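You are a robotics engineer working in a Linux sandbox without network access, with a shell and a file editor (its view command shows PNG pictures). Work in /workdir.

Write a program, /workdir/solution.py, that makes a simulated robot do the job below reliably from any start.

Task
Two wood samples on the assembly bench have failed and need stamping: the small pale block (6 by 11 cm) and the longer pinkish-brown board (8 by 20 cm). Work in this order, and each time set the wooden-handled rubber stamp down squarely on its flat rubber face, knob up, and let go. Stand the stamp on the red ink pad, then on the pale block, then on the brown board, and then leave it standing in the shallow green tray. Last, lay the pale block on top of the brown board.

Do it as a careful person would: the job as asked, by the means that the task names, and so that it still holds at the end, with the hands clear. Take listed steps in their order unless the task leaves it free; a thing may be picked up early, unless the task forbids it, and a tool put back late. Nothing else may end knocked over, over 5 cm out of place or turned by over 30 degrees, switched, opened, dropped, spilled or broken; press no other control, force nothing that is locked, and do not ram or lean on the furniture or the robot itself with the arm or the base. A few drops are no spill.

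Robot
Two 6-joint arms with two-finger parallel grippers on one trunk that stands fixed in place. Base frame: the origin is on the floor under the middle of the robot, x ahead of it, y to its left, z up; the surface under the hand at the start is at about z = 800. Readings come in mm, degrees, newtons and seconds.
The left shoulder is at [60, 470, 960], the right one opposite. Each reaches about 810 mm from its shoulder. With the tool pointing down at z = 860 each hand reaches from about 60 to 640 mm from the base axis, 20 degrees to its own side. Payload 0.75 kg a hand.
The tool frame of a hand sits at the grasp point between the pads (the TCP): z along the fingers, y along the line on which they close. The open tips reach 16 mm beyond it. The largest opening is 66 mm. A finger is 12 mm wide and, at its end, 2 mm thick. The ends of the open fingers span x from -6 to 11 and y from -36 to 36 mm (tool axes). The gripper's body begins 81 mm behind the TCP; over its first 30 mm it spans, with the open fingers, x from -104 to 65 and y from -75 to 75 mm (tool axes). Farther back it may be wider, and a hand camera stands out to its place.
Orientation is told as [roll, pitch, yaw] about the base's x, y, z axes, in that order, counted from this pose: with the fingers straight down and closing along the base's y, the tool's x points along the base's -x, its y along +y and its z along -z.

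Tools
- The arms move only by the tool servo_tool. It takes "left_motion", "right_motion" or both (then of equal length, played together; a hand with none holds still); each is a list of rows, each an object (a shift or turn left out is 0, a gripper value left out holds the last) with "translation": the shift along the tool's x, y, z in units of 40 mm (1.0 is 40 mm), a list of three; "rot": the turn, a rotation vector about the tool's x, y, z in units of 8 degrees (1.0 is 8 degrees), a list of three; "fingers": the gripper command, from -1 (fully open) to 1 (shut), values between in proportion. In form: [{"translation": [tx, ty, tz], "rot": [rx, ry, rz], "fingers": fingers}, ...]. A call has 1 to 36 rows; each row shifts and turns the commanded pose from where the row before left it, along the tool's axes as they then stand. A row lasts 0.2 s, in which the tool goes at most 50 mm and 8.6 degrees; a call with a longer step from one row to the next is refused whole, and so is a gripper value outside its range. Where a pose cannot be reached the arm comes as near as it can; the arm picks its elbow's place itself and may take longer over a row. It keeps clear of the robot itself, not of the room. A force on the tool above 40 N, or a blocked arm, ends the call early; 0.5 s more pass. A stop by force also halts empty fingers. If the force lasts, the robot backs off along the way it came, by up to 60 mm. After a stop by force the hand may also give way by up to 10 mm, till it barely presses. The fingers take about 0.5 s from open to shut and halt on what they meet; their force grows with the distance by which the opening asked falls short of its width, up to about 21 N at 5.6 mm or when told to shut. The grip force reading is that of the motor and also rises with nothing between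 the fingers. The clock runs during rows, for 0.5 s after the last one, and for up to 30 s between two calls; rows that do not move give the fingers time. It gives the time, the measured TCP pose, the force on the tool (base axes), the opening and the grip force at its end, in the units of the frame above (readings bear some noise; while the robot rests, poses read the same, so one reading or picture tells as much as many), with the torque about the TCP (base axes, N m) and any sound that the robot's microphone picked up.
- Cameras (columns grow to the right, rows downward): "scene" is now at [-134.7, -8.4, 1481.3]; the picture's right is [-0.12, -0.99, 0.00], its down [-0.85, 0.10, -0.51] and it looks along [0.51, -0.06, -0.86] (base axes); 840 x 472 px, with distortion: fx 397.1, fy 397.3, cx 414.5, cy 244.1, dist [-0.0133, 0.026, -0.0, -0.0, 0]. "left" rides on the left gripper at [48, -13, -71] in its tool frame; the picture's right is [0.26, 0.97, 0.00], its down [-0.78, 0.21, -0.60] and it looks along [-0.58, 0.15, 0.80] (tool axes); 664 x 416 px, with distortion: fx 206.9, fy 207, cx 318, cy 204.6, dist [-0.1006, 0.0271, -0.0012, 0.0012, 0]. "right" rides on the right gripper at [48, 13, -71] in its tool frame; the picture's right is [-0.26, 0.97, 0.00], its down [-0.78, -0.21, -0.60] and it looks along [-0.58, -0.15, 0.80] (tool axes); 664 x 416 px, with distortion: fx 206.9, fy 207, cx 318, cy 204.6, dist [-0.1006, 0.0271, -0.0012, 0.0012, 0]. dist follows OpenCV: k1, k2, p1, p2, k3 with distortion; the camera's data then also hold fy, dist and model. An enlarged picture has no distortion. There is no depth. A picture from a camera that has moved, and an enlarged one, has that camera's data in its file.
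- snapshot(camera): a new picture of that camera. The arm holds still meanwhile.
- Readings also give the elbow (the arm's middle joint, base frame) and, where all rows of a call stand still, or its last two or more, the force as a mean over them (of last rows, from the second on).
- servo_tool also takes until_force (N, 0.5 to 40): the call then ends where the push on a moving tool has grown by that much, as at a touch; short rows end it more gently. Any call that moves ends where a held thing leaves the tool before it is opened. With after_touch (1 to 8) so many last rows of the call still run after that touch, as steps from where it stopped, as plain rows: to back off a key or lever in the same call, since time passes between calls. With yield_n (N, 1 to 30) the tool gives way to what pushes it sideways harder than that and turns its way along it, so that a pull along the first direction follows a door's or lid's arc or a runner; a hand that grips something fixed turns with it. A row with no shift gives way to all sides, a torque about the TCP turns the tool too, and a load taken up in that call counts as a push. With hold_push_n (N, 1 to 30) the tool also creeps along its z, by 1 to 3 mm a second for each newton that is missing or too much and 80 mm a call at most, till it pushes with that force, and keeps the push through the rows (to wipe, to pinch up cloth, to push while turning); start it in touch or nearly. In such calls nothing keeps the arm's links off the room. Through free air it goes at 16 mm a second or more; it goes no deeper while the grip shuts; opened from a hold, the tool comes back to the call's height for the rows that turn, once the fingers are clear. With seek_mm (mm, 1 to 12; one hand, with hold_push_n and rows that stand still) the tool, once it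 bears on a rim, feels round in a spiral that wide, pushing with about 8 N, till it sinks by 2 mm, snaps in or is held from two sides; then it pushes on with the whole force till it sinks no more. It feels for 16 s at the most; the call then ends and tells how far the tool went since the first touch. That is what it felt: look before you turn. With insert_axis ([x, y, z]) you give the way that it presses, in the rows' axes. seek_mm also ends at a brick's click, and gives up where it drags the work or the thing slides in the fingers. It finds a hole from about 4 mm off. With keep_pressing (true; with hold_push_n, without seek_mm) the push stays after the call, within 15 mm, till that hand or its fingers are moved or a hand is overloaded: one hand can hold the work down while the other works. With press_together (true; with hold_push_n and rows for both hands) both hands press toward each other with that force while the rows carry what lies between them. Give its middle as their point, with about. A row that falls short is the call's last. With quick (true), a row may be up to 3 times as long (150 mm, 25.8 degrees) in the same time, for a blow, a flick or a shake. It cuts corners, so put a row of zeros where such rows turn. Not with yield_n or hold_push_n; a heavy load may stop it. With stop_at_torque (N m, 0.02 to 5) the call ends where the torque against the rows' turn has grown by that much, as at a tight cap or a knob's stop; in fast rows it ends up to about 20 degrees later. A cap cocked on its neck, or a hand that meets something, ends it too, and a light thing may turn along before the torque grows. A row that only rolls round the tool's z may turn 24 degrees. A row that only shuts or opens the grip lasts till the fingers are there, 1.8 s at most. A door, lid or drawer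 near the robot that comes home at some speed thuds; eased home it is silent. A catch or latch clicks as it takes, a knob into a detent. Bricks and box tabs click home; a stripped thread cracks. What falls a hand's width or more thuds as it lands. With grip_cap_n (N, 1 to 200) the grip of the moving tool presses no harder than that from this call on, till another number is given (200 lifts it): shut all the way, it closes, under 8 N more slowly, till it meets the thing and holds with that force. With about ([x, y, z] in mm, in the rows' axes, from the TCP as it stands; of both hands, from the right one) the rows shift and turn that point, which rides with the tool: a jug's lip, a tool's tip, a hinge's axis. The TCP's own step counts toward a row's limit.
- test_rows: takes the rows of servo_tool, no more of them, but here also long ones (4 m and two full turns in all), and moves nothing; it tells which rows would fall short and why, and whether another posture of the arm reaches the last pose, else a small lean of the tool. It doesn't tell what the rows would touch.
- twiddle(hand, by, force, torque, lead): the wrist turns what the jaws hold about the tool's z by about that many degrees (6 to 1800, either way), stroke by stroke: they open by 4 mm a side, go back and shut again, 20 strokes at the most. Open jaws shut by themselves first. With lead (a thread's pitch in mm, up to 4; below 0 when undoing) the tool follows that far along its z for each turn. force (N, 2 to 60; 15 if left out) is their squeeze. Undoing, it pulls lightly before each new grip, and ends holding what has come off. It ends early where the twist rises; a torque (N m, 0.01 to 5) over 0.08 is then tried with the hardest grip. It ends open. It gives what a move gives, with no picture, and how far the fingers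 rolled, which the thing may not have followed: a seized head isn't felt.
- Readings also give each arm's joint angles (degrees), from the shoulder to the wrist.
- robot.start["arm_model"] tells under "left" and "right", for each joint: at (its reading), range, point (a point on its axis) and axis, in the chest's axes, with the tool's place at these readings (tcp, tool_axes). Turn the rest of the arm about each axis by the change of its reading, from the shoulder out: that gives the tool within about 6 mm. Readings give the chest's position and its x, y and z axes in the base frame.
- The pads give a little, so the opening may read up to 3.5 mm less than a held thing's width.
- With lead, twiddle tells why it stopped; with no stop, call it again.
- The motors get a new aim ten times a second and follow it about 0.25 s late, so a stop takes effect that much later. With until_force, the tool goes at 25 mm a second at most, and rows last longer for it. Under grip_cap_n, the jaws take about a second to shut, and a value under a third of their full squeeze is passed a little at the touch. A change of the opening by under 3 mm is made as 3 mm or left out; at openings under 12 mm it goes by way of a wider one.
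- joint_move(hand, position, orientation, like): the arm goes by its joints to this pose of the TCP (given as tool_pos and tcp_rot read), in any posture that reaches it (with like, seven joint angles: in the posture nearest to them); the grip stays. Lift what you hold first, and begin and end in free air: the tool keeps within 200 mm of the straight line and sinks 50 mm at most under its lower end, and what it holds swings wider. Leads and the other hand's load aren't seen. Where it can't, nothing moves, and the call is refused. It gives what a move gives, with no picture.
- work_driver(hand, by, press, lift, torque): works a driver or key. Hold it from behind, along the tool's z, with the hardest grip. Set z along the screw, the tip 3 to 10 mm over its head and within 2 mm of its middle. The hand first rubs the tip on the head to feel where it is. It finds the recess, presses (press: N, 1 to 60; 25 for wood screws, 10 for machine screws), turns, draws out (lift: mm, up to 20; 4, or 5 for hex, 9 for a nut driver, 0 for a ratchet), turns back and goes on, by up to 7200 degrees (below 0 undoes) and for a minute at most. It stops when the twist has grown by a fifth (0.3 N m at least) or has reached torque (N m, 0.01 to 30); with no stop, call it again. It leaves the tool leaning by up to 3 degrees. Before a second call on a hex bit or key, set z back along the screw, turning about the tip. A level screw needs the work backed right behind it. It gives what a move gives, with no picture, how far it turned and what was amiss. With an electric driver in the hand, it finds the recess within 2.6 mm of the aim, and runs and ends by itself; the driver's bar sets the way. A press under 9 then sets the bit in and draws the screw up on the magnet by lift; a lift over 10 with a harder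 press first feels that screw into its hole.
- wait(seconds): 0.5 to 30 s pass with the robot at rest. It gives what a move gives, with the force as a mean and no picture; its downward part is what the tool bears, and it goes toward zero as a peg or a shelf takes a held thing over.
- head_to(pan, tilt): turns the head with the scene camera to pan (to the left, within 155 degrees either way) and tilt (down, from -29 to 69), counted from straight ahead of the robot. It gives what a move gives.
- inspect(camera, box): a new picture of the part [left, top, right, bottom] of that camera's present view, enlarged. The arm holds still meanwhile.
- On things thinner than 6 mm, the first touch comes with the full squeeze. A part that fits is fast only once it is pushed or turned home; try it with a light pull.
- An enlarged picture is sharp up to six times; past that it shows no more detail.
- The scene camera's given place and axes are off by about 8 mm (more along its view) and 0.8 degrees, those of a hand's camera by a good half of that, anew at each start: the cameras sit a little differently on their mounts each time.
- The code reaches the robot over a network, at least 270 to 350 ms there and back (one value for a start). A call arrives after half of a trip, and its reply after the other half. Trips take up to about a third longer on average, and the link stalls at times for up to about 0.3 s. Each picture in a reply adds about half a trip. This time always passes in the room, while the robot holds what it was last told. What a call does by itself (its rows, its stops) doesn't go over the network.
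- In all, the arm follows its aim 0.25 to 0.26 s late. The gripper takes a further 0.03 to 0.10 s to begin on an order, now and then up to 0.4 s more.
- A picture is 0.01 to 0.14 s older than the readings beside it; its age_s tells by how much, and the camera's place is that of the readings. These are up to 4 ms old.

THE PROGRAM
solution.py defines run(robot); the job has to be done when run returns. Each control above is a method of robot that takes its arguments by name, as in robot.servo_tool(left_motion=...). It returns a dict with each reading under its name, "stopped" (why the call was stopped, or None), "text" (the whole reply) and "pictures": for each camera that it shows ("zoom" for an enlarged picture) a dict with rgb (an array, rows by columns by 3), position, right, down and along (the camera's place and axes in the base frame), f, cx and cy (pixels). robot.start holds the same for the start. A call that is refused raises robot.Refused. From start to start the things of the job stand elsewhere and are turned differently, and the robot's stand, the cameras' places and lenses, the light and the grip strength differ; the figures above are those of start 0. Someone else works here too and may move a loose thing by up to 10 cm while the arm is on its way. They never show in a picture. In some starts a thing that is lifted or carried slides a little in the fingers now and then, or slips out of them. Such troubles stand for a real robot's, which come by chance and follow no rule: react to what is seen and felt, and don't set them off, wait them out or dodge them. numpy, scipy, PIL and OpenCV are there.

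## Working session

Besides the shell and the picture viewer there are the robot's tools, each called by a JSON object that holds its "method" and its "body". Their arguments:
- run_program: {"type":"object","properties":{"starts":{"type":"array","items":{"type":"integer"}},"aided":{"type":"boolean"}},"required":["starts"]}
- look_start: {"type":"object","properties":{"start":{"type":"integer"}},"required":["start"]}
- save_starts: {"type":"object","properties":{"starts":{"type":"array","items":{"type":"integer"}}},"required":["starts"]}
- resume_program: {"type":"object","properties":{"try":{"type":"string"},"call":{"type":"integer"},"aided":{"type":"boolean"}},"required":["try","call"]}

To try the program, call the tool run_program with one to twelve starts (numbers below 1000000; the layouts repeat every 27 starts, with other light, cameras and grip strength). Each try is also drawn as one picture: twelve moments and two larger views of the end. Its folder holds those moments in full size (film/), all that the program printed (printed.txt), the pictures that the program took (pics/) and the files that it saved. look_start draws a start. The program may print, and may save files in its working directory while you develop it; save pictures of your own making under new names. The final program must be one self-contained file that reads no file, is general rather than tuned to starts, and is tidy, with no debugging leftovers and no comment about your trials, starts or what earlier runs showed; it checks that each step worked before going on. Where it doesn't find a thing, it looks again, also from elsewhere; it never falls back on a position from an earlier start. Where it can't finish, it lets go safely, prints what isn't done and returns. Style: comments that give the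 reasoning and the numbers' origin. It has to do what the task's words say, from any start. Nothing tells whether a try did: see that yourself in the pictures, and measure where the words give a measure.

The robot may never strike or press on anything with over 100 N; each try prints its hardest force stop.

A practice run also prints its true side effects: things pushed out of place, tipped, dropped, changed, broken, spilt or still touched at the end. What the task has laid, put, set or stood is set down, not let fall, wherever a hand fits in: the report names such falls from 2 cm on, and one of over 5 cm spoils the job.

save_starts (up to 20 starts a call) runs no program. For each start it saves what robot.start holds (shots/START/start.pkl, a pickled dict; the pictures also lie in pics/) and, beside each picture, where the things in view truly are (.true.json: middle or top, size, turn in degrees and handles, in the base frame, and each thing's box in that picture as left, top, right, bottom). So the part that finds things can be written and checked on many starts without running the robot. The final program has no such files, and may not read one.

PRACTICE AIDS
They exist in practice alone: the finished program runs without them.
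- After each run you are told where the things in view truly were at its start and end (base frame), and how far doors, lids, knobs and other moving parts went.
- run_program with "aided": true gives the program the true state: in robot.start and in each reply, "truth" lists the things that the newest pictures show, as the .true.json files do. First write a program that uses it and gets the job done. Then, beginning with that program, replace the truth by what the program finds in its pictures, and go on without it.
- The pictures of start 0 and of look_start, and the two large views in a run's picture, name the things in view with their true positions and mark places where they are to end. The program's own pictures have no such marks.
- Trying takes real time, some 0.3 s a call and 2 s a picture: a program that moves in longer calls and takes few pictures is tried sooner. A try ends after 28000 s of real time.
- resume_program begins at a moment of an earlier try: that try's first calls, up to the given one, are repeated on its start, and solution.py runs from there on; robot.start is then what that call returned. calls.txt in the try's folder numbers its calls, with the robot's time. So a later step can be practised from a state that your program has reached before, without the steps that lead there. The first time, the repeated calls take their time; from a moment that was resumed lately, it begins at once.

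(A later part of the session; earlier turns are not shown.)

```bash
cd /workdir && cat src/a_* src/b_* src/c_* src/d_*
```

```text
import itertools
from collections import namedtuple
from contextlib import suppress

import cv2
import numpy as np
from scipy.optimize import least_squares
from scipy.spatial.transform import Rotation

# ---------------------------------------------------------------------------
# Poses: 4 x 4 matrices or stacks of them, in mm and degrees
# ---------------------------------------------------------------------------

BENCH_Z = 800.0
UP = np.array([0.0, 0.0, 1.0])
DOWN = np.diag([-1.0, 1.0, -1.0])  # the tool's axes at roll = pitch = yaw = 0


def pose(position=(0, 0, 0), axes=np.eye(3)):
    matrix = np.zeros(np.shape(position)[:-1] + (4, 4))
    matrix[..., :3, :3], matrix[..., :3, 3], matrix[..., 3, 3] = axes, position, 1
    return matrix


def turn(vector):
    return Rotation.from_rotvec(vector, degrees=True).as_matrix()


def turn_vector(axes):
    return Rotation.from_matrix(axes).as_rotvec(degrees=True)


def upright(x, y, z, yaw):
    return pose((x, y, z), turn((0, 0, yaw)))


def inverse(matrix):
    return np.linalg.inv(matrix)


def apply(matrix, points):
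    return np.asarray(points) @ matrix[:3, :3].T + matrix[:3, 3]


def nudged(matrix, step):
    """The pose shifted by step[:3] and turned about its own origin by step[3:], in base axes."""
    step = np.append(step, np.zeros(6 - len(step)))
    return pose(matrix[..., :3, 3] + step[:3], turn(step[3:]) @ matrix[..., :3, :3])


def step_between(start, end):
    """The step that `nudged` needs to get from start to end."""
    return np.append(end[:3, 3] - start[:3, 3], turn_vector(end[:3, :3] @ start[:3, :3].T))


def line(start, end, millimetres, degrees):
    """Evenly spaced poses after the start and up to the end, no farther apart than told."""
    step = step_between(start, end)
    count = int(max(norm(step[:3]) / millimetres, norm(step[3:]) / degrees)) + 1
    return [nudged(start, step * k / count) for k in range(1, count + 1)]


def yaw_of(matrix):
    return np.degrees(np.arctan2(matrix[1, 0], matrix[0, 0]))


def levelled(matrix):
    return upright(*matrix[:3, 3], yaw_of(matrix))


def tilt_of(matrix):
    return np.degrees(np.arccos(np.clip(matrix[2, 2], -1, 1)))


def norm(vectors):
    return np.linalg.norm(vectors, axis=-1)


def unit(vectors):
    return vectors / (norm(vectors)[..., None] + 1e-9)

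# ---------------------------------------------------------------------------
# Shapes: unions of convex parts, with the origin in the middle of the underside
# ---------------------------------------------------------------------------

def rectangle(length, width, z):
    return np.array([(i * length / 2, j * width / 2, z) for i in (-1, 1) for j in (-1, 1)])


def slab(length, width, low, high, bevel):
    """Corners of a box with bevelled edges."""
    cut = 2 * bevel
    return np.vstack([rectangle(length - cut, width - cut, z) for z in (low, high)]
                     + [rectangle(length - a, width - b, z) for a, b in ((cut, 0), (0, cut))
                        for z in (low + bevel, high - bevel)])


def turned_part(profile):
    """Corners of a part turned on a lathe; the profile lists (height, radius)."""
    angles = np.radians(np.arange(0, 360, 15))
    return np.array([(r * np.cos(a), r * np.sin(a), z) for z, r in profile for a in angles])


def grid(length, width, z, count=5):
    return np.array([(x * length, y * width, z) for x in np.linspace(-0.5, 0.5, count)
                     for y in np.linspace(-0.5, 0.5, count)])


class Shape:
    def __init__(self, name, parts, size, tint, least_merit, face=None, face_share=0, swatch=None, boxes=None):
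        self.name, self.parts, self.corners = name, parts, np.vstack(parts)
        self.size = np.array(size)  # length and width of its standing room or its foot, and its height
        self.tint = np.array(tint)  # least and most of log(red / green), log(green / blue), less the bench's
        self.least_merit = least_merit  # between that of a true fit and that of a chance one
        self.face, self.face_share = face, face_share  # a flat face, and how much its rim counts beside the outline
        self.swatch = grid(0.7 * size[0], 0.7 * size[1], size[2]) if swatch is None else swatch  # shows the tint
        self.boxes = boxes or [(part.min(0), part.max(0)) for part in parts]  # what a hand must keep out of

    def __str__(self):
        return self.name


# The sizes are the task's where it gives them; the rest, and the tints, are measured from pictures.
STAMP = Shape("stamp",
              [turned_part([(34.5, 7.2), (56, 15.8), (62, 16), (67, 15.1), (71.2, 12.5), (78, 0.1)]),
               turned_part([(15.5, 8.7), (34.5, 7.2)]),
               np.vstack([slab(62, 30, 1.5, 15.5, 1.5), rectangle(59, 27, 0)])],
              size=(62, 30, 78), tint=((0.03, 0.05), (0.6, 0.9)), least_merit=0.62,
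              swatch=np.outer(np.linspace(14, 40, 9), UP))
# The tin's outline is black on black beside its lid, so the pad is known by the rim of its felt.
PAD = Shape("ink pad", [slab(108.5, 70, 0, 16.8, 1)],
            size=(96, 58, 14), tint=((0.25, -0.6), (2.5, 0.5)), least_merit=0.62,
            face=rectangle(99, 62, 14), face_share=1)
BLOCK = Shape("pale block", [slab(110, 60, 0, 18, 1)],
              size=(110, 60, 18), tint=((-0.12, -0.1), (0.15, 0.28)), least_merit=0.74,
              face=rectangle(109, 59, 17.5), face_share=1 / 3)
BOARD = Shape("brown board", [slab(200, 80, 0, 30, 1)],
              size=(200, 80, 30), tint=((0.0, -0.06), (0.35, 0.28)), least_merit=0.72,
              face=rectangle(199, 79, 29.5), face_share=1 / 3)
TRAY = Shape("green tray", [np.vstack([slab(178, 116.5, 22, 31, 1.5), rectangle(168, 107.5, 0)])],
             size=(154, 94, 4), tint=((-1.5, -0.2), (-0.15, 0.8)), least_merit=0.66,
             face=rectangle(160, 102, 28.5), face_share=1 / 3, swatch=grid(90, 40, 12),
             boxes=[((-89, -58, 0), (-79, 58, 31)), ((79, -58, 0), (89, 58, 31)),
                    ((-89, -58, 0), (89, -49, 31)), ((-89, 49, 0), (89, 58, 31))])
SHAPES = (TRAY, PAD, BOARD, BLOCK, STAMP)  # each can stand only on those before it


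def bodies(things):
    """The convex parts of all things of a {shape: pose} dictionary, in the base frame."""
    return [apply(place, part) for shape, place in things.items() for part in shape.parts]


def flatten(points, eye, towards):
    """The points as a pinhole camera at the eye, aimed at `towards`, would picture them."""
    along = unit(towards - eye)
    across = unit(np.cross(along, (0.6, 0.8, 0.01)))
    local = (points - eye) @ np.array([across, np.cross(along, across), along]).T
    return np.float32(1000 * local[:, :2] / np.maximum(local[:, 2:], 1e-3))


def rim(corners, eye, count):
    """Evenly spread points on the outline of a convex part, and the outline's direction there."""
    flat = flatten(corners, eye, eye + unit(corners - eye).mean(0))
    order = cv2.convexHull(flat, returnPoints=False).ravel()
    order = np.append(order, order[0])
    walked = np.append(0, np.cumsum(norm(np.diff(unit(corners[order] - eye), axis=0))))
    stations = (np.arange(count) + 0.5) / count * walked[-1]
    points = np.stack([np.interp(stations, walked, corners[order, k]) for k in range(3)], -1)
    return points, unit(np.diff(corners[order], axis=0))[np.searchsorted(walked, stations) - 1]


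def outline(shape, eye, count):
    """Points and directions of the edges that show from the eye, all in the shape's frame."""
    middle = shape.corners.mean(0)
    hulls = [cv2.convexHull(flatten(part, eye, middle)) for part in shape.parts]
    lengths = np.array([cv2.arcLength(hull, True) for hull in hulls])
    counts = np.int32(count * (1 - shape.face_share) * lengths / lengths.sum())
    found = [rim(shape.face, eye, int(count * shape.face_share))] if shape.face_share else []
    for index in np.flatnonzero(counts):
        points, directions = rim(shape.parts[index], eye, counts[index])
        free = np.array([all(cv2.pointPolygonTest(hull, tuple(map(float, spot)), True) < -2
                             for other, hull in enumerate(hulls) if other != index)
                         for spot in flatten(points, eye, middle)])
        found.append((points[free], directions[free]))
    return [np.vstack(column) for column in zip(*found)]


# ---------------------------------------------------------------------------
# Pictures, and fitting shapes to their edges
# ---------------------------------------------------------------------------

def blur(image, sigma):
    return cv2.GaussianBlur(image, (0, 0), sigma)


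def sample(image, pixels):
    """The image's values at any array of pixels; 0 outside."""
    count, channels = pixels.size // 2, image.shape[2:]
    table = np.resize(np.float32(pixels), (count // 256 + 1, 256, 2))  # remap wants a table
    values = cv2.remap(image, table, None, cv2.INTER_LINEAR)
    return values.reshape(-1, *channels)[:count].reshape(pixels.shape[:-1] + channels)


class View:
    """A picture with its lens, the camera's pose and a mask of the pixels that are of use."""

    def __init__(self, picture):
        self.rgb = np.ascontiguousarray(picture["rgb"])
        axes = np.array([picture["right"], picture["down"], picture["along"]]).T
        self.pose = pose(picture["position"], Rotation.from_matrix(axes).as_matrix())
        self.focal = np.array([picture["f"], picture.get("fy", picture["f"])])
        self.centre = np.array([picture["cx"], picture["cy"]])
        self.distortion = picture.get("dist", np.zeros(5))
        self.clear = np.zeros(self.rgb.shape[:2], np.uint8)
        self.clear[4:-4, 4:-4] = 1
        # Wood on wood differs more in hue than in lightness, so hue counts double.
        self.lab = cv2.cvtColor(np.float32(self.rgb) / 255, cv2.COLOR_RGB2Lab) * np.float32([1, 2, 2])

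    @property
    def eye(self):
        return self.pose[:3, 3]

    def project(self, points):
        """Pixels of points in the base frame; what lies behind the camera lands far outside."""
        local = (points - self.eye) @ self.pose[:3, :3]
        depth = np.maximum(local[..., 2], 0.2 * np.hypot(local[..., 0], local[..., 1]) + 1e-6)
        x, y = local[..., 0] / depth, local[..., 1] / depth
        if np.any(self.distortion):
            k1, k2, p1, p2, k3 = self.distortion
            r2 = np.minimum(x * x + y * y, 9)
            gain = 1 + r2 * (k1 + r2 * (k2 + r2 * k3))
            x, y = (x * gain + 2 * p1 * x * y + p2 * (r2 + 2 * x * x),
                    y * gain + 2 * p2 * x * y + p1 * (r2 + 2 * y * y))
        return np.stack([x, y], -1) * self.focal + self.centre

    def without(self, parts, margin=4):
        """The mask of useful pixels, less what these convex parts cover."""
        mask = self.clear.copy()
        for part in parts:
            polygon = [np.int32(self.project(rim(part, self.eye, 120)[0]))]
            cv2.fillPoly(mask, polygon, 0)
            cv2.polylines(mask, polygon, True, 0, 2 * margin)
        return mask

    def normals(self, points, directions):
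        tangent = unit(self.project(points + 0.1 * directions) - self.project(points))
        return tangent[:, ::-1] * (1, -1)

    def runs_across(self, pixels, normals):
        """Whether the edges at these pixels are within 30 degrees of square to the normals."""
        def change(way, beside):
            return norm(sum(sample(self.lab, pixels + 1.5 * way + k * beside)
                            - sample(self.lab, pixels - 1.5 * way + k * beside) for k in (-1, 0, 1)))

        tangents = normals[:, ::-1] * (1, -1)
        return change(tangents, normals) < np.tan(np.radians(30)) * change(normals, tangents)

    def edges_near(self, pixels, normals, reach):
        """Offset along each normal of the strongest edge within reach, and its strength."""
        offsets = np.arange(-reach - 3, reach + 3.25, 0.5)
        line = pixels[:, None] + offsets[:, None] * normals[:, None]
        tangents = (normals[:, ::-1] * (1, -1))[:, None]
        profile = sum(sample(self.lab, line + k * tangents) for k in (-2, -1, 0, 1, 2)) / 5
        profile = cv2.GaussianBlur(profile, (9, 1), 1.5)
        slope = norm(profile[:, 2:] - profile[:, :-2])[:, 4:-4]
        offsets = offsets[5:-5]
        inner = slope[:, 1:-1]
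        peaks = inner * (inner >= slope[:, :-2]) * (inner >= slope[:, 2:])
        # Of two like edges the nearer is meant; the root keeps a bold stray one from winning.
        best = np.argmax(np.sqrt(peaks) * np.exp(-0.5 * (offsets[1:-1] / reach) ** 2), axis=1)
        rows = np.arange(len(pixels))
        before, peak, after = slope[rows, best], slope[rows, best + 1], slope[rows, best + 2]
        fraction = 0.5 * (before - after) / np.minimum(before - 2 * peak + after, -1e-6)
        return offsets[best + 1] + 0.5 * np.clip(fraction, -1, 1), peaks[rows, best]


# support: share of the visible outline that lies on an edge; seen: share that is in view.
Fit = namedtuple("Fit", "pose support seen")
EDGE_STRENGTH = 1.5  # Lab units a pixel: above the cameras' grain and most of the wood's figure


def fit_edges(view, edges, guess, spread, reaches, mask=None):
    """Moves a pose till the edges, given by edges(eye), lie on those of the picture.

    spread is how far each of the six components may plausibly differ from the guess;
    reaches are the pixel distances within which edges are sought, round after round.
    """
    mask = view.clear if mask is None else mask
    stiffness = np.diag(1 / np.square(np.maximum(spread, 1e-3)))
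    current = guess
    for reach in reaches:
        points, directions = edges(apply(inverse(current), view.eye))
        pixels = view.project(apply(current, points))
        shown = sample(mask, pixels) > 0
        if shown.sum() < 12:
            return Fit(guess, 0.0, 0.0)
        points, pixels = points[shown], pixels[shown]
        normals = view.normals(apply(current, points), directions[shown] @ current[:3, :3].T)
        offsets, strengths = view.edges_near(pixels, normals, reach)
        slopes = np.stack([np.sum((view.project(apply(nudged(current, 0.01 * axis), points)) - pixels)
                                  * normals, -1) / 0.01 for axis in np.eye(6)], -1)
        strayed, step = step_between(guess, current), np.zeros(6)
        for width in np.geomspace(reach, max(0.7, reach / 4), 6):
            misses = offsets - slopes @ step
            # Neighbouring points share their errors, so about 40 of them count as independent.
            weights = (np.minimum(strengths / (2 * EDGE_STRENGTH), 1) / (1 + (misses / width) ** 2) ** 2
                       * 40 / len(shown) / max(0.5, reach / 4) ** 2)
            step = np.linalg.solve((slopes.T * weights) @ slopes + stiffness,
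                                   (slopes.T * weights) @ offsets - stiffness @ strayed)
        current = nudged(current, step)
    # The shapes are right to about 1.3 mm, and an edge is found to about 1.5 pixels.
    tolerance = np.clip(1.3 * view.focal[0] / norm(apply(current, points) - view.eye), 1.5, 2.3)
    agrees = ((np.abs(offsets - slopes @ step) < tolerance) & (strengths > EDGE_STRENGTH)
              & view.runs_across(pixels + offsets[:, None] * normals, normals))
    return Fit(current, agrees.mean(), shown.mean())

# ---------------------------------------------------------------------------
# The bench's grain as a map: it tells where a camera truly is
# ---------------------------------------------------------------------------

MAP_CORNER = np.array([130, -620])  # the map has a pixel a millimetre, rows along x
MAP_SIZE = np.array([700, 1300])


def bench_points(low, high, step=1):
    x, y = np.meshgrid(*[np.arange(a, b, step, dtype=np.float32) for a, b in zip(low, high)], indexing="ij")
    return np.stack([x, y, np.full_like(x, BENCH_Z)], -1)


def on_bench(eye, rays):
    return (eye + rays * (BENCH_Z - eye[2]) / rays[:, 2:])[:, :2]


def log_colour(rgb):
    """Logs of brightness, red over green and green over blue: light and cast only add to these."""
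    red, green, blue = np.moveaxis(np.log(np.float32(rgb) + 8), -1, 0)
    return np.stack([green, red - green, green - blue], -1)


def grain_of(view, mask, low, high):
    """The fine figure of the bare bench from above, and where there is any."""
    pixels = view.project(bench_points(low, high))
    colour = log_colour(sample(view.rgb, pixels))
    bare = sample(np.float32(mask), pixels) > 0.99
    if not bare.any():
        return np.float32(bare), bare
    # What is far darker or of another hue is clutter, which stands above the plane.
    lit = bare & (colour[..., 0] > np.percentile(colour[bare][::7, 0], 90) - 0.8)
    usual = np.median(colour[lit][::7], axis=0)
    bare = lit & (np.abs(blur(colour, 1.5) - usual)[..., 1:].max(-1) < 0.17)
    bare = cv2.erode(np.uint8(bare), np.ones((5, 5), np.uint8)) > 0
    fine, broad = (blur(colour[..., 0] * bare, sigma) / (blur(np.float32(bare), sigma) + 1e-4) for sigma in (1.2, 6))
    # Clipping at about 3 % contrast lets the faint grain count as much as the bold stains.
    return np.tanh((fine - broad) / 0.03) * bare, bare


class BenchMap:
    def __init__(self, view, mask):
        self.grain, self.bare = grain_of(view, mask, MAP_CORNER, MAP_CORNER + MAP_SIZE)

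    def match(self, view, mask, radius, half):
        """Finds patches of the view in the map.

        Returns the rays to them in the camera's axes, their places in the map and, for each,
        a 2 x 2 weight: a patch of straight grain fixes its place only across the grain.
        """
        span = 3 * (view.eye[2] - BENCH_Z)  # farther off, the bench is seen too flat
        low = np.int32(np.maximum(view.eye[:2] - span, MAP_CORNER))
        high = np.int32(np.minimum(view.eye[:2] + span, MAP_CORNER + MAP_SIZE))
        grain, bare = grain_of(view, mask, low, high)
        filled = cv2.blur(np.float32(bare), (2 * half + 1,) * 2, borderType=cv2.BORDER_CONSTANT)
        filled[:half] = filled[-half:] = filled[:, :half] = filled[:, -half:] = 0
        cells = np.argwhere(filled[::8, ::8] > 0.6) * 8
        distance = norm(cells + low - view.eye[:2])
        cells, distance = cells[distance < span], distance[distance < span]
        if len(cells) > 300:  # favour near patches, which the picture shows best
            chance = np.hypot(distance, span / 3) ** -3
            cells = cells[np.random.default_rng(0).choice(len(cells), 300, False, chance / chance.sum())]
        margin = half + radius
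        padded = np.pad(self.grain, margin)
        seen, mapped, weights = [], [], []
        for i, j in cells:
            a, b = (i, j) + low - MAP_CORNER
            score = cv2.matchTemplate(padded[a:a + 2 * margin + 1, b:b + 2 * margin + 1],
                                      grain[i - half:i + half + 1, j - half:j + half + 1], cv2.TM_CCORR_NORMED)
            _, peak, _, (column, row) = cv2.minMaxLoc(score)
            if peak < 0.4 or not (0 < row < 2 * radius and 0 < column < 2 * radius):
                continue
            s = score[row - 1:row + 2, column - 1:column + 2]
            mixed = (s[0, 2] + s[2, 0] - s[0, 0] - s[2, 2]) / 4
            sharpness = np.array([[2 * peak - s[0, 1] - s[2, 1], mixed], [mixed, 2 * peak - s[1, 0] - s[1, 2]]])
            if np.linalg.det(sharpness) < 1e-5:
                continue
            fraction = np.linalg.solve(sharpness, [(s[2, 1] - s[0, 1]) / 2, (s[1, 2] - s[1, 0]) / 2])
            seen.append((*(low + (i, j)), BENCH_Z))
            mapped.append((*(low + (i + row - radius, j + column - radius) + fraction), BENCH_Z))
            weights.append(np.linalg.cholesky(sharpness / (1.05 - peak)).T * 3)
        rays = (np.reshape(seen, (-1, 3)) - view.eye) @ view.pose[:3, :3]
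        return rays, np.reshape(mapped, (-1, 3)), np.reshape(weights, (-1, 2, 2))

    def locate(self, view, mask, guess, spread):
        """Corrects the view's pose to agree with the map; False, with the pose guessed, if it can't.

        Where little bare bench shows, the pose stays within about the spread of the guess.
        """
        for radius, half in ((45, 20), (10, 16), (4, 14)):
            rays, mapped, weights = self.match(view, mask, radius, half)
            if len(rays) < 12:
                break
            if radius == 45:
                # The wide search brings many false matches: keep those that agree within 0.7 degrees.
                found, _, _, agreeing = cv2.solvePnPRansac(
                    mapped, rays[:, :2] / rays[:, 2:], np.eye(3), None, iterationsCount=500,
                    reprojectionError=0.012, flags=cv2.SOLVEPNP_AP3P)
                if not found:
                    break
                rays, mapped, weights = (column[agreeing.ravel()] for column in (rays, mapped, weights))

            def misses(step):
                camera = nudged(guess, step)
                gaps = on_bench(camera[:3, 3], rays @ camera[:3, :3].T) - mapped[:, :2]
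                return np.einsum("nij,nj->ni", weights, gaps)

            def residuals(step):
                # A stray match counts for little, and every patch overlaps about 16 others.
                gaps = misses(step)
                return np.append(gaps / np.hypot(1, norm(gaps) / (radius / 2))[:, None] / np.sqrt(16), step / spread)

            step = least_squares(residuals, step_between(guess, view.pose)).x
            view.pose = nudged(guess, step)
        else:
            agreeing = norm(misses(step)) < 1.5
            if agreeing.sum() >= 20 and agreeing.mean() > 0.4:
                return True
        view.pose = guess
        return False
```

```bash
cd /workdir && cat src/e_* src/f_* src/g_*
```

```text
# ---------------------------------------------------------------------------
# Searching a picture for a shape
# ---------------------------------------------------------------------------

WORK_AREA = np.array([(190, -520), (760, 560)])  # all of the bench that the hands can reach
DIRECTIONS = 12


class Finder:
    """Finds and judges shapes in the part of a view that a mask leaves."""

    def __init__(self, view, mask):
        self.view, self.mask = view, mask
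        self.smooth = blur(view.rgb, 1.5)
        # Colours are judged against the bench's, which rids them of light and cast.
        pixels = view.project(bench_points(*WORK_AREA, 5))
        colours = log_colour(sample(self.smooth, pixels)[sample(mask, pixels) > 0])
        self.bench_colour = np.median(colours[colours[:, 0] > np.percentile(colours[:, 0], 90) - 0.6], axis=0)

    def has_tint(self, shape, points):
        """Whether each point has about the shape's colour or is hidden."""
        pixels = self.view.project(points)
        tints = (log_colour(sample(self.smooth, pixels)) - self.bench_colour)[:, 1:]
        return np.all((shape.tint[0] < tints) & (tints < shape.tint[1]), -1) | (sample(self.mask, pixels) == 0)

    def fit(self, shape, guess, spread, slack):
        """Fits a shape whose outline lies within about slack mm of the guess."""
        pixels = slack * self.view.focal[0] / norm(guess[:3, 3] - self.view.eye)
        reaches = np.round(np.geomspace(max(pixels, 3), 3, 5))
        found = fit_edges(self.view, lambda eye: outline(shape, eye, 240), guess, spread, reaches, self.mask)
        coloured = self.has_tint(shape, apply(found.pose, shape.swatch)).mean()
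        return found._replace(support=found.support * min(1, 0.4 + coloured))

    def refine(self, shape, guess, spread, slack):
        """A fit, tried again from 4 mm off to each side: a thing's twin edges can trap it."""
        best = self.fit(shape, guess, spread, slack)
        if best.support > 0.9:
            return best
        hops = (self.fit(shape, best.pose @ pose(hop), spread, 3)
                for hop in ((4, 0, 0), (-4, 0, 0), (0, 4, 0), (0, -4, 0)))
        return max([best, *hops], key=merit)

    def edge_maps(self, scale):
        """For each of several directions, how near a pixel is to an edge across it (0 to 1)."""
        small = blur(cv2.resize(self.view.lab, None, fx=scale, fy=scale, interpolation=cv2.INTER_AREA), 0.8)
        dx, dy = (cv2.Sobel(small, cv2.CV_32F, *order, scale=1 / 8) for order in ((1, 0), (0, 1)))
        angles = np.arange(DIRECTIONS) * np.pi / DIRECTIONS
        slopes = np.float32([norm(dx * np.cos(angle) + dy * np.sin(angle)) for angle in angles])
        across = np.clip((slopes - 1.5 * np.roll(slopes, DIRECTIONS // 2, 0)) / (2 * EDGE_STRENGTH), 0, 1)
        maps = np.array([cv2.dilate(layer, np.ones((5, 5), np.uint8)) for layer in across])
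        # What can't be seen speaks neither for a place nor against it.
        maps[:, cv2.resize(self.mask, small.shape[1::-1], interpolation=cv2.INTER_NEAREST) == 0] = 0.3
        return np.pad(maps, ((0, 0), (1, 1), (1, 1)), constant_values=0.3)

    def search(self, shape, spots, rest, spread):
        """The best fit of a shape that rests at one of these spots, turned any way about the vertical.

        rest is its pose relative to the spot, before that turn.
        """
        view = self.view
        middles = spots + apply(rest, shape.swatch).mean(0)
        spots = spots[self.has_tint(shape, middles) & (sample(view.clear, view.project(middles)) > 0)]
        if not len(spots):
            return Fit(rest, 0.0, 0.0)
        distance = np.median(norm(spots - view.eye))
        scale = min(1.0, distance / view.focal[0] / 1.3)  # 1.3 mm a pixel: edges count within 3 mm
        maps = self.edge_maps(scale)
        last = np.array(maps.shape[:0:-1]) - 1
        # Upright, every shape looks the same after half a turn. A step moves its ends by 5 mm.
        extent = norm(apply(rest, shape.corners)[:, :2]).max()
        yaws = np.arange(0, 180 if tilt_of(rest) < 1 else 360, np.degrees(5 / extent))
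        # Spots close together show the same edges, so they share one outline.
        _, groups = np.unique(np.floor(spots[:, :2] / (0.25 * distance)), axis=0, return_inverse=True)
        trials = []
        for group, yaw in itertools.product(range(groups.max() + 1), yaws):
            members = spots[groups == group]
            middle = members.mean(0)
            placed = upright(*middle, yaw) @ rest
            points, directions = outline(shape, apply(inverse(placed), view.eye), 48)
            points = apply(placed, points)
            normals = view.normals(points, directions @ placed[:3, :3].T)
            layers = np.int32(np.round(np.arctan2(*normals.T[::-1]) * DIRECTIONS / np.pi)) % DIRECTIONS
            pixels = view.project(points + (members - middle)[:, None])
            columns, rows = np.moveaxis(np.int32(np.clip((pixels + 0.5) * scale + 1, 0, last)), -1, 0)
            scores = maps[layers, rows, columns].mean(1)
            trials.append((scores.max(), upright(*members[scores.argmax()], yaw) @ rest))
        picked = []
        for _, trial in sorted(trials, key=lambda pair: -pair[0]):
            steps = [step_between(other, trial) for other in picked]
            if all(norm(step[:3]) > 8 or norm(step[3:]) > 15 for step in steps):
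                picked.append(trial)
            if len(picked) == 12:
                break
        best = max((self.fit(shape, trial, spread, 4) for trial in picked), key=merit)
        return self.refine(shape, best.pose, spread, 2)


def merit(fit):
    return fit.support * np.sqrt(fit.seen)


# ---------------------------------------------------------------------------
# The arm's joints
# ---------------------------------------------------------------------------

def swing(axis, start, end):
    """The angle about the axis that turns the start vectors toward the end vectors."""
    return np.degrees(np.arctan2(np.cross(start, end) @ axis,
                                 np.sum(start * end, -1) - (start @ axis) * (end @ axis)))


class Arm:
    """Tool poses from joint angles and back, for stacks of either.

    The first two axes meet in the shoulder and the last three in the wrist, so the wrist's
    place gives the first three angles and the tool's axes give the rest.
    """

    def __init__(self, start, side):
        model = start["arm_model"][side]
        moving = [k for k, (low, high) in enumerate(model["range"]) if high > low]
        chest = pose(start["chest position"], np.transpose(start["chest axes"]))
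        self.home, self.limits = (np.array(model[key])[moving] for key in ("at", "range"))
        self.points = apply(chest, np.array(model["point"])[moving])
        self.axes = unit(np.array(model["axis"])[moving] @ chest[:3, :3].T)
        self.tool = chest @ pose(model["tcp"], Rotation.from_matrix(np.transpose(model["tool_axes"])).as_matrix())
        self.shoulder, self.elbow, self.wrist = self.points[[1, 2, 4]]

    def turns(self, joint, angles):
        return turn(np.outer(angles, self.axes[joint]))

    def tools(self, angles):
        chain = np.eye(4)
        for joint, point in enumerate(self.points):
            axes = self.turns(joint, angles[:, joint] - self.home[joint])
            chain = chain @ pose(point - axes @ point, axes)
        return chain @ self.tool

    def stretch(self, tools):
        """The vectors from the shoulder to the wrist."""
        return (tools @ inverse(self.tool) @ np.append(self.wrist, 1))[..., :3] - self.shoulder

    def angles(self, tools):
        """The posture with the elbow up and the wrist bent forward, in which the arms start."""
        tools = np.reshape(tools, (-1, 4, 4))
        upper, fore = self.elbow - self.shoulder, self.wrist - self.elbow
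        stretch = self.stretch(tools)

        def bend(length):
            cosine = (length ** 2 - upper @ upper - fore @ fore) / (2 * norm(upper) * norm(fore))
            return np.degrees(np.arccos(np.clip(cosine, -1, 1)))

        def undo(joint, angles, vectors):
            return (vectors[:, None] @ self.turns(joint, angles))[:, 0]

        first = swing(self.axes[0], upper + fore, stretch)
        third = bend(norm(stretch)) - bend(norm(upper + fore))
        second = swing(self.axes[1], upper + self.turns(2, third) @ fore, undo(0, first, stretch))
        along, across = tools[:, :3, 2], tools[:, :3, 0]
        for joint, angles in enumerate((first, second, third)):
            along, across = undo(joint, angles, along), undo(joint, angles, across)
        fourth = swing(self.axes[3], self.tool[:3, 2], along)
        fifth = swing(self.axes[4], self.tool[:3, 2], undo(3, fourth, along))
        sixth = swing(self.axes[5], self.tool[:3, 0], undo(4, fifth, undo(3, fourth, across)))
        return (np.stack([first, second, third, fourth, fifth, sixth], -1) + self.home + 180) % 360 - 180


# ---------------------------------------------------------------------------
# A hand: moving it accurately in spite of soft joints, and looking through its camera
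# ---------------------------------------------------------------------------

class Trouble(Exception):
    """A step didn't go as planned; it is begun again from a fresh look."""


# Measured: a joint trails its command by this many degrees, whichever way it last turned.
FRICTION = np.array([0.1, 1.0, 0.5, 0.25, 0.3, 0.12])
OPEN, SHUT, OPENING = -1.0, 1.0, 66.0
# How far a hand may be from where it is read, and how much that changes with a new posture.
UNLOCATED = np.repeat((15, 4), 3)
DRIFT = np.repeat((6, 1.7), 3)

# One finger in tool axes, with y counted from its pad: the corners of its tip's outline as the
# hand's camera sees it, and a hull round all of it.
FINGERTIP = np.array([(14.1, 13.4, -12), (8.65, 0.3, 16.5), (-1.2, -0.1, 15.5), (-11, 2.6, -12)])
FINGER_HULL = np.array([(9, 0, 17), (-2, 0, 16), (25, 0, -35), (25, 30, -40), (22, 50, -55),
                        (-40, 0, -75), (-40, 80, -75), (20, 80, -75), (20, 0, -75)])
# The gripper's body as the robot's data give it, with the camera.
BODY = np.vstack([grid(169, 150, -81, 6) + (-19.5, 0, 0), grid(169, 150, -111, 3) + (-19.5, 0, 0),
                  [(66, y, -56) for y in (-35, 0, 35)]])
BALL = unit(np.array(list(itertools.product((-1, 0, 1), repeat=3))))


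def both_fingers(points, width):
    return [(points + (0, width / 2, 0)) * (1, side, 1) for side in (-1, 1)]


def fingertip_edges(width):
    points, directions = [], []
    for corners in both_fingers(FINGERTIP, width):
        for start, end, count in zip(corners, corners[1:], (14, 8, 14)):
            points += [start + share * (end - start) for share in np.linspace(0.15, 0.85, count)]
            directions += [unit(end - start)] * count
    return np.array(points), np.array(directions)


class Hand:
    def __init__(self, robot, side):
        self.robot, self.side = robot, side
        self.arm = Arm(robot.start, side)
        self.note(robot.start)
        self.aim = self.read  # the commanded pose, which rows are counted from
        self.heading = np.zeros(6)  # the way that each joint last turned
        self.sag = np.zeros(6)  # what else each joint lacks of its command
        self.error = np.zeros(6)  # the step from the pose as read to the true one
        self.located = None  # the joints' angles at which that was last measured
        self.given_mount = inverse(self.read) @ View(robot.start["pictures"][side]).pose
        self.mount = self.given_mount  # the camera in the tool's frame
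        self.mount_found = False
        self.held, self.grip = None, None  # the thing in the fingers, and the tool's pose in its frame
        self.engaged = False  # whether the fingers may be round or beside a thing

    @property
    def pose(self):
        return nudged(self.read, self.error)

    def note(self, reply):
        axes = Rotation.from_euler("xyz", reply[f"{self.side}_tcp_rot"], degrees=True).as_matrix()
        self.read = pose(reply[f"{self.side}_tool_pos"], axes @ DOWN)
        self.width = reply[f"{self.side}_gripper_width"]
        self.elbow = np.array(reply[f"{self.side}_elbow"])

    def hulls(self):
        """Convex parts that hold the whole arm, whose links are up to 10 cm thick."""
        wrist = self.arm.shoulder + self.arm.stretch(self.pose)
        shoulder, elbow, wrist = (joint + 55 * BALL for joint in (self.arm.shoulder, self.elbow, wrist))
        return [np.vstack([shoulder, elbow]), np.vstack([elbow, wrist]), np.vstack([wrist, apply(self.pose, BODY)]),
                *[apply(self.pose, hull) for hull in both_fingers(FINGER_HULL, self.width)]]

    def doubt(self, angles):
        """How far the error may be from the last one measured, in this posture."""
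        if self.located is None:
            return UNLOCATED
        return DRIFT * min(1, 0.2 + norm(angles - self.located) / 130)

    def angles(self, tools):
        return self.arm.angles(nudged(np.asarray(tools), -self.error))

    def send(self, rows):
        try:
            reply = self.robot.servo_tool(**{f"{self.side}_motion": rows})
        except self.robot.Refused as refusal:
            raise Trouble(f"the {self.side} arm refused a move: {refusal}") from refusal
        self.note(reply)
        if reply["stopped"]:
            self.aim, self.heading, self.sag = self.read, np.zeros(6), np.zeros(6)
            raise Trouble(f"the {self.side} arm stopped: {reply['stopped']}")

    def is_holding(self):
        # The knob is 32 mm wide, or less where it has slid, and the block 60; the pads give by 3.5.
        low, high = (15, 34) if self.held is STAMP else (55, 62)
        return self.held is not None and low < self.width < high

    def check_hold(self):
        if not self.is_holding():
            raise Trouble(f"the {self.held} isn't in the fingers")

    def set_fingers(self, value):
        self.send([{"fingers": value}, {"fingers": value}])

    def follow(self, path):
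        """Passes through true poses, one a row, leading each joint by its friction and sag."""
        for first in range(0, len(path), 12):  # the sag changes with the reach, so it is taken anew
            angles = self.angles([self.pose, *path[first:first + 12]])
            rounding = step_between(self.arm.tools(self.arm.angles(self.aim))[0], self.aim)
            commands, aims = [], [self.aim]
            for before, after in zip(angles, angles[1:]):
                # Under 0.1 degrees, about a millimetre, isn't worth taking up all the slack for.
                self.heading = np.clip(self.heading + (after - before) / 0.05, -1, 1)
                commands.append(after + self.sag + self.heading * FRICTION)
            for command in nudged(self.arm.tools(np.array(commands)), rounding):
                aims += line(aims[-1], command, 48, 8.2)  # a row takes 50 mm and 8.6 degrees
            self.send([{"translation": (step[:3, 3] / 40).tolist(), "rot": (turn_vector(step[:3, :3]) / 8).tolist()}
                       for step in inverse(aims[:-1]) @ aims[1:]])
            self.aim = aims[-1]
            self.sag = self.arm.angles(self.aim)[0] - self.arm.angles(self.read)[0] - self.heading * FRICTION
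            log("   move", self.side, len(aims) - 1, "miss", step_between(self.pose, path[first:first + 12][-1]), "head", self.heading, "sag", self.sag)  # DEV

    def move(self, goal, pace=15):
        """Goes straight to a true pose, by `pace` mm a row."""
        self.follow(line(self.pose, goal, pace, pace / 4))

    def is_at(self, goal, tolerance):
        """Whether the hand is within the tolerance (mm along the tool's x, y, z) and 2 degrees."""
        miss = step_between(self.pose, goal)
        return np.all(np.abs(miss[:3] @ goal[:3, :3]) < tolerance) and norm(miss[3:]) < 2

    def settle(self, goal, tolerance, pace=15):
        for _ in range(4):
            self.move(goal, pace)
            if self.is_at(goal, tolerance):
                return

    def travel(self, goal):
        """Goes to a distant pose in free air, turning the wrist the way round that its joints allow."""
        start, end = self.angles([self.pose, goal])
        count = int(max(norm(goal[:3, 3] - self.pose[:3, 3]) / 30, np.abs(end - start).max() / 6)) + 2
        path = nudged(self.arm.tools(np.linspace(start, end, count)), self.error)
        path[:, :3, 3] = np.linspace(self.pose[:3, 3], goal[:3, 3], count)
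        self.follow(path[1:])

    def lower(self, goal, beyond):
        """Goes down to the goal, or up to `beyond` mm past it, till something holds the hand up.

        The force reading is mostly friction, so a touch is told by the hand's staying behind.
        Returns how far above the goal the hand ends.
        """
        behind, free_sag = 0, self.sag
        for _ in range(20):
            height = self.pose[2, 3] - goal[2, 3]
            step = min(height + beyond, max(3, height / 2))
            # 4 mm behind is a push of 4 to 12 N. Short of the goal, a joint may just be sticking.
            if step < 1 or behind > (4 if height < 3 else 10):
                break
            self.move(nudged(goal, (height - step) * UP), 4)
            behind = max(0, behind + self.pose[2, 3] - goal[2, 3] - (height - step))
            log(f"   lower {self.pose[2, 3] - goal[2, 3]:.1f} behind {behind:.1f}")  # DEV
            if self.pose[2, 3] - goal[2, 3] < height - step / 2:
                behind, free_sag = 0, self.sag
        if behind > 2:  # take the push off, or the hand would spring when the fingers open
            self.sag, self.heading = free_sag, np.zeros(6)
            self.follow([self.pose])
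            self.sag = free_sag
        return self.pose[2, 3] - goal[2, 3]

    def view(self, picture=None):
        """What the camera shows, from where it is believed to be, with the fingers masked."""
        view = View(picture or self.robot.snapshot(camera=self.side)["pictures"][self.side])
        read = view.pose @ inverse(self.given_mount)
        if picture is None:
            self.read = read
        tool = nudged(read, self.error)
        view.pose = tool @ self.mount
        view.clear = view.without([apply(tool, hull) for hull in both_fingers(FINGER_HULL, self.width)])
        return view

    def find_mount(self):
        """Corrects the camera's place on the hand, by where the fingertips show in its picture."""
        view = View(self.robot.snapshot(camera=self.side)["pictures"][self.side])
        view.pose = self.given_mount
        edges = fingertip_edges(self.width)
        spread = np.array([4, 4, 5, 0.3, 0.3, 0.3])  # as far as a hand's camera is said to be off
        best = max((fit_edges(view, lambda eye: edges, pose((x, y, 0)), spread, (10, 6, 4, 3, 3))
                    for x, y in itertools.product((-5, 0, 5), repeat=2)), key=lambda fit: fit.support)
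        log("mount", self.side, step_between(np.eye(4), best.pose), round(best.support, 2))  # DEV
        if best.support > 0.7:
            self.mount, self.mount_found, self.located = inverse(best.pose) @ self.given_mount, True, None
```

```bash
cd /workdir && cat src/h_* src/i_*
```

```text
# ---------------------------------------------------------------------------
# Planning a transfer: which hand, how it holds the thing and how it sets it down
# ---------------------------------------------------------------------------

CARRY_Z = BENCH_Z + 46  # underside of a carried thing: 15 mm over the board and the tray's rim
BACK_OFF = 60  # from here the fingers are clear of the knob and the camera sees all round it

# Points on the open fingers in tool axes.
FINGERS = np.vstack(both_fingers(np.array([(-6, 3, 16), (11, 3, 16), (-12, 13, -12), (14, 13, -12),
                                           (-25, 42, -45), (25, 42, -45)]), OPENING))


def leaning(azimuth, lean):
    """Tool axes with the fingers leaning forward toward the azimuth, and closing level."""
    return turn((0, 0, azimuth)) @ turn((0, -lean, 0)) @ DOWN


def grips_for(shape):
    """Poses of the tool in the thing's frame, and what each costs."""
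    grips = []
    if shape is STAMP:
        # The knob is round and widest 59 mm up, so the pads' middle can meet it from any side.
        # A lean adds reach, and 25 degrees give the camera its best view of the foot.
        for azimuth, lean in itertools.product(range(0, 360, 15), (-60, -50, 5, 15, 25, 35, 43, 50, 56, 62)):
            grips.append((pose((0, 0, 59), leaning(azimuth, lean)) @ pose((-3, 0, -4)), ((lean - 25) / 25) ** 2))
    else:
        # The block fits between the fingers only across its width; their tips stay 3 mm over its underside.
        for azimuth, lean, along in itertools.product((0, 180), range(-30, 50, 10), (-25, -12, 0, 12, 25)):
            grip = pose((along, 0, 0), leaning(azimuth, lean)) @ pose((-3, 0, -9))
            grips.append((nudged(grip, (3 - apply(grip, FINGERS)[:, 2].min()) * UP),
                          ((lean - 10) / 20) ** 2 + (along / 15) ** 2))
    return [np.array(column) for column in zip(*grips)]


def room_left(shape, target, place):
    """How far inside the target's standing room the thing's foot is, at a place in the target's frame."""
    foot = apply(place, rectangle(*shape.size[:2], 0))
    return np.min(target.size[:2] / 2 - np.abs(foot[:, :2]))


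def places_on(shape, target, where):
    """Poses in which the thing stands well within the target, and what each costs."""
    places = []
    for along, yaw in itertools.product((-30, -10, 0, 10, 30), range(0, 360, 6)):
        place = upright(along, 0, target.size[2], yaw)
        askew = abs((yaw + 90) % 180 - 90)
        if room_left(shape, target, place) > 4.5 and askew in (0, 6, 12, 18, 30, 48, 66, 90):
            places.append((where @ place, np.sqrt(askew / 6) + askew / 30 + abs(along) / 10))
    return [np.array(column) for column in zip(*places)]


def distance_to(things, tools, points):
    """For each tool pose, how near these points of the hand come to any of the things."""
    nearest = np.full(len(tools), 100.0)
    for shape, place in things.items():
        local = inverse(place) @ tools
        local = points @ local[:, :3, :3].transpose(0, 2, 1) + local[:, None, :3, 3]
        for low, high in shape.boxes:
            nearest = np.minimum(nearest, norm(local - np.clip(local, low, high)).min(1))
    return nearest


def penalty(value, easy, limit):
    """0 on the easy side, rising to 6 at the limit, and infinite beyond."""
    share = np.maximum((value - easy) / (limit - easy), 0)
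    return np.where(share > 1, np.inf, 6 * share ** 2)


def strain(hand, tools, others):
    """The cost of each of these tool poses, infinite where it can't be taken."""
    angles = hand.angles(tools)
    # The arm is straight at 606 mm; near that, friction reads as a force that stops it.
    cost = penalty(norm(hand.arm.stretch(nudged(tools, -hand.error))), 515, 588)
    cost += penalty(angles[:, 4], 40, 12)  # a straight wrist must spin to follow a small turn
    cost += penalty(np.abs(angles[:, 3]), 0, 150) + (angles[:, 5] / 150) ** 2
    cost += penalty(np.minimum(angles - hand.arm.limits[:, 0], hand.arm.limits[:, 1] - angles).min(1), 20, 5)
    able = np.isfinite(cost)
    lowest = (tools[able, 2, :3] @ BODY.T).min(1) + tools[able, 2, 3] - BENCH_Z
    cost[able] += penalty(lowest, 45, 18)  # the pad's lid and a pencil lie about as high as 17 mm
    cost[able] += penalty(distance_to(others, tools[able], BODY), 25, 6)
    cost[able] += penalty(distance_to(others, tools[able], FINGERS), 8, 1) / 2
    return cost


def carried(shape, grip, tool):
    """The tool's pose, raised or lowered till the thing in it is at carrying height."""
    return nudged(tool, (CARRY_Z - apply(tool @ inverse(grip), shape.corners)[:, 2].min()) * UP)


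def route(hand, shape, grip, start, end, others):
    """Tool poses that carry the thing from over the start to over the end, or None.

    The way is straight, or bowed as little as it takes to pass the standing stamp.
    """
    start, end = carried(shape, grip, start), carried(shape, grip, end)
    straight = [start] + line(start, end, 15, 4)
    sideways = unit(np.cross(UP, end[:3, 3] - start[:3, 3]))
    underside = apply(inverse(grip), grid(*shape.size[:2], 0))
    for bow in (0, 40, -40, 80, -80, 130, -130):
        path = np.array([carried(shape, grip, nudged(tool, bow * np.sin(angle) * sideways))
                         for tool, angle in zip(straight, np.linspace(0, np.pi, len(straight)))])
        if (np.isfinite(strain(hand, path, others)).all() and distance_to(others, path, underside).min() > 12
                and np.abs(np.diff(hand.angles(path), axis=0)).max() < 20):
            return path
    return None


Plan = namedtuple("Plan", "hand grip place cost")


def plan_transfer(hands, shape, where, grips, places, others):
    """The cheapest way to bring the thing from where it is to one of the places, or None."""
    (grips, grip_costs), (places, place_costs) = grips, places
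    options = []
    for hand in hands:
        takes = where @ grips
        # Fingers that don't close level would meet the bench beside a thing that lies on it.
        costs = grip_costs + strain(hand, takes, others) + penalty(np.abs(takes[:, 2, 1]), 0.05, 0.25)
        able = np.flatnonzero(np.isfinite(costs))
        if len(able):
            puts = (places[:, None] @ grips[able]).reshape(-1, 4, 4)
            costs = strain(hand, puts, others).reshape(len(places), -1) + costs[able] + place_costs[:, None]
            options += [Plan(hand, grips[able[j]], places[i], costs[i, j]) for i, j in np.argwhere(costs < np.inf)]
    for plan in sorted(options, key=lambda option: option.cost)[:40]:
        if route(plan.hand, shape, plan.grip, where @ plan.grip, plan.place @ plan.grip, others) is not None:
            return plan
    return None


# ---------------------------------------------------------------------------
# What stands where on the bench
# ---------------------------------------------------------------------------

# How far a pose may differ from a guess: (x, y, z) in mm, then turns about them in degrees.
FLAT = np.array([10, 10, 0.01, 0.01, 0.01, 8])
NEARLY_FLAT = np.array([10, 10, 1.5, 0.7, 0.7, 8])
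ANY_HEIGHT = np.array([15, 15, 15, 1, 1, 8])
ANY_WAY = np.array([8, 8, 8, 15, 15, 15])
SURE = 0.8  # chance fits stay below this merit


def lying(shape, tipped):
    """The thing's pose when it is tipped over like this, with its middle over the origin."""
    tipped = pose(axes=turn(tipped))
    corners = apply(tipped, shape.corners)
    return nudged(tipped, -np.append(corners.mean(0)[:2], corners[:, 2].min()))


# A fallen stamp lies on its knob and on a long or a short side of its foot.
FALLEN_STAMP = [lying(STAMP, (89, 0, 0)), lying(STAMP, (0, 108, 0))]


def top_of(shape, place):
    return apply(place, shape.corners)[:, 2].max()


class Bench:
    def __init__(self, robot):
        self.robot = robot
        self.things = {}  # shape: pose
        self.lost = {}  # shape: where it was before it went missing
        self.map = None
        self.camera = None  # the scene camera's true pose
        self.correction = np.zeros(6)  # the step from its given pose to that

    def others(self, *shapes):
        return {shape: place for shape, place in self.things.items() if shape not in shapes}

    # --- The scene camera ---

    def enlarged(self, middle):
        """A picture, enlarged 3.8 times, round a direction given as slopes to the camera's axis."""
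        lens = self.robot.start["pictures"]["scene"]
        box = (middle + np.outer((-1, 1), (0.28, 0.157))) * lens["f"] + (lens["cx"], lens["cy"])
        return self.robot.inspect(camera="scene", box=box.ravel().round().tolist())["pictures"]["zoom"]

    def corrected(self, picture):
        view = View(picture)
        self.camera = view.pose = nudged(view.pose, self.correction)
        return view

    def overview(self):
        """Six enlarged pictures joined into one of the whole work area."""
        focal, size = 1500.0, (2460, 920)
        joined = np.zeros((*size[::-1], 3), np.uint8)
        for tile in map(self.enlarged, itertools.product((-0.54, 0, 0.54), (-0.15, 0.15))):
            scale = focal / tile["f"]
            mapping = [[scale, 0, size[0] / 2 - scale * tile["cx"]], [0, scale, size[1] / 2 - scale * tile["cy"]]]
            cv2.warpAffine(tile["rgb"], np.array(mapping), size, joined, borderMode=cv2.BORDER_TRANSPARENT)
        return self.corrected(dict(tile, rgb=joined, f=focal, cx=size[0] / 2, cy=size[1] / 2))

    def closeup(self, shape):
        ray = apply(inverse(self.camera), self.things[shape][:3, 3])
        return self.corrected(self.enlarged(np.clip(ray[:2] / ray[2], (-0.7, -0.4), (0.7, 0.4))))

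    # --- Finding things ---

    def lowered(self, shape, points):
        """The points, each put on the bench or on what the thing would stand on there."""
        points = points * (1, 1, 0) + BENCH_Z * UP
        for other, place in self.others(shape, STAMP).items():
            if shape is STAMP or shape is BLOCK:
                inside = np.all(np.abs(apply(inverse(place), points)[:, :2]) < other.size[:2] / 2, axis=1)
                points[inside, 2] = np.maximum(points[inside, 2], place[2, 3] + other.size[2])
        return points

    def fit(self, view, shape, guess, spread, slack=5):
        """The fit of a thing that rests within about slack mm of the guess; higher ones may hide it."""
        if tilt_of(guess) < 10:
            guess = upright(*self.lowered(shape, guess[None, :3, 3])[0], yaw_of(guess))
        else:
            spread = ANY_WAY
        higher = {other: place for other, place in self.others(shape).items()
                  if top_of(other, place) > top_of(shape, guess) + 5}
        return Finder(view, view.without(bodies(higher))).refine(shape, guess, spread, slack)

    def search(self, view, shape, spread, near, radius):
        """The best fit of a thing within the radius of a point, whatever it rests on."""
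        finder = Finder(view, view.without(bodies(self.others(*SHAPES[:SHAPES.index(shape) + 1]))))
        spots = np.float64(bench_points(*WORK_AREA, 4).reshape(-1, 3))
        spots = self.lowered(shape, spots[norm(spots - near) < radius])
        fits = [finder.search(shape, spots, np.eye(4), spread)]
        if shape is STAMP and merit(fits[0]) < SURE:
            fits += [finder.search(shape, spots, rest, ANY_WAY) for rest in FALLEN_STAMP]
        return max(fits, key=merit)

    def find(self, view, shape, spread):
        """Looks for the thing where it last was, then round there, then anywhere; True if it is found."""
        last = self.things.pop(shape, self.lost.get(shape))
        fit = Fit(np.eye(4), 0.0, 0.0) if last is None else self.fit(view, shape, last, spread)
        if last is not None and merit(fit) < SURE:  # things are moved by 10 cm at most
            fit = max(fit, self.search(view, shape, spread, last[:3, 3], 130), key=merit)
        if merit(fit) < shape.least_merit:
            fit = self.search(view, shape, spread, 0, np.inf)
        log("survey", shape, show(fit.pose), f"{fit.support:.2f} {fit.seen:.2f}")  # DEV
        self.lost[shape] = last
        if merit(fit) >= shape.least_merit:
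            self.things[shape] = fit.pose
        return shape in self.things

    def find_all(self, view):
        """Finds the things from the top down, so that what stands on each is known and can be masked."""
        for shape in reversed(SHAPES):
            self.find(view, shape, FLAT)
        dump(view, self.things)  # DEV
        self.map = BenchMap(view, view.without(bodies(self.things), 6))

    # --- Where the cameras truly are ---

    def locate(self, view, spread):
        """Corrects a hand's view by the bench's grain; returns the mask of the bare bench, or None."""
        guess = view.pose
        # The things' masks fit only once the camera's pose is about right, so it takes two goes.
        for _ in range(2):
            before, mask = view.pose, view.without(bodies(self.things))
            if not self.map.locate(view, mask, guess, spread):
                return None
            if np.all(np.abs(step_between(before, view.pose)) < (3, 3, 3, 1, 1, 1)):
                break
        return mask

    def level(self, view, hand_views):
        """Corrects the scene camera's tilt and height, which are given about 1 degree and 1 cm off.

        A tilt skews the map, so that no pose of a hand's camera can match it; the height follows
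        from how large the two wood samples look.
        """
        matches = [(other.pose, *self.map.match(other, mask, 5, 16))
                   for other in hand_views if (mask := self.locate(other, UNLOCATED)) is not None]

        def misses(values):
            gaps = [values[:2] / 0.8]
            for (camera, rays, mapped, weights), step in zip(matches, values[2:].reshape(-1, 6)):
                camera = nudged(camera, step)
                gap = (on_bench(camera[:3, 3], rays @ camera[:3, :3].T)
                       - on_bench(view.eye, (mapped - view.eye) @ turn((*values[:2], 0)).T))
                gaps.append(np.einsum("nij,nj->ni", weights, gap).ravel())
            return np.concatenate(gaps)

        tilt = least_squares(misses, np.zeros(2 + 6 * len(matches)), loss="cauchy").x[:2]
        given, view.pose = view.pose, nudged(view.pose, (0, 0, 0, *tilt, 0))
        finder, heights = Finder(view, view.clear), []
        for shape in {BOARD, BLOCK} & set(self.things):
            guess = upright(*apply(view.pose @ inverse(given), self.things[shape][:3, 3]), yaw_of(self.things[shape]))
            heights.append(finder.fit(shape, guess, ANY_HEIGHT * (1, 1, 1, 0, 0, 1), 3).pose[2, 3] - BENCH_Z)
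        view.pose = nudged(view.pose, -np.mean(heights or 0) * UP)
        self.correction = step_between(given, view.pose)
        log("level", len(matches), self.correction, heights)  # DEV

    # --- Places ---

    def free_places(self, shape):
        """Upright poses for the thing on bare bench or where it is now, the nearest first."""
        where = self.things[shape]
        spots = np.vstack([where[:3, 3] * (1, 1, 0) + BENCH_Z * UP,
                           bench_points((280, -260), (540, 340), 50).reshape(-1, 3)])
        foot = grid(*(shape.size[:2] + 30), 0, 9)
        for spot, yaw in itertools.product(sorted(spots, key=lambda spot: norm(spot - where[:3, 3])), range(0, 180, 30)):
            place = upright(*spot, yaw)
            points = apply(place, foot)
            bare = sample(np.uint8(self.map.bare), (points[:, :2] - MAP_CORNER)[:, ::-1]) > 0
            own = distance_to({shape: where}, pose(points), np.zeros((1, 3))) < 25
            if (bare | own).mean() > 0.95 and distance_to(self.others(shape), place[None], foot)[0] > 5:
                yield place

    def room_on(self, shape, target):
        """How far inside the target's rim the thing stands; below 0 if it doesn't stand flat on it."""
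        place = inverse(self.things[target]) @ self.things[shape]
        if tilt_of(place) > 5 or abs(place[2, 3] - target.size[2]) > 8:
            return -np.inf
        return room_left(shape, target, place)

    def stands_on(self, shape, target):
        return shape in self.things and target in self.things and self.room_on(shape, target) > -2
```

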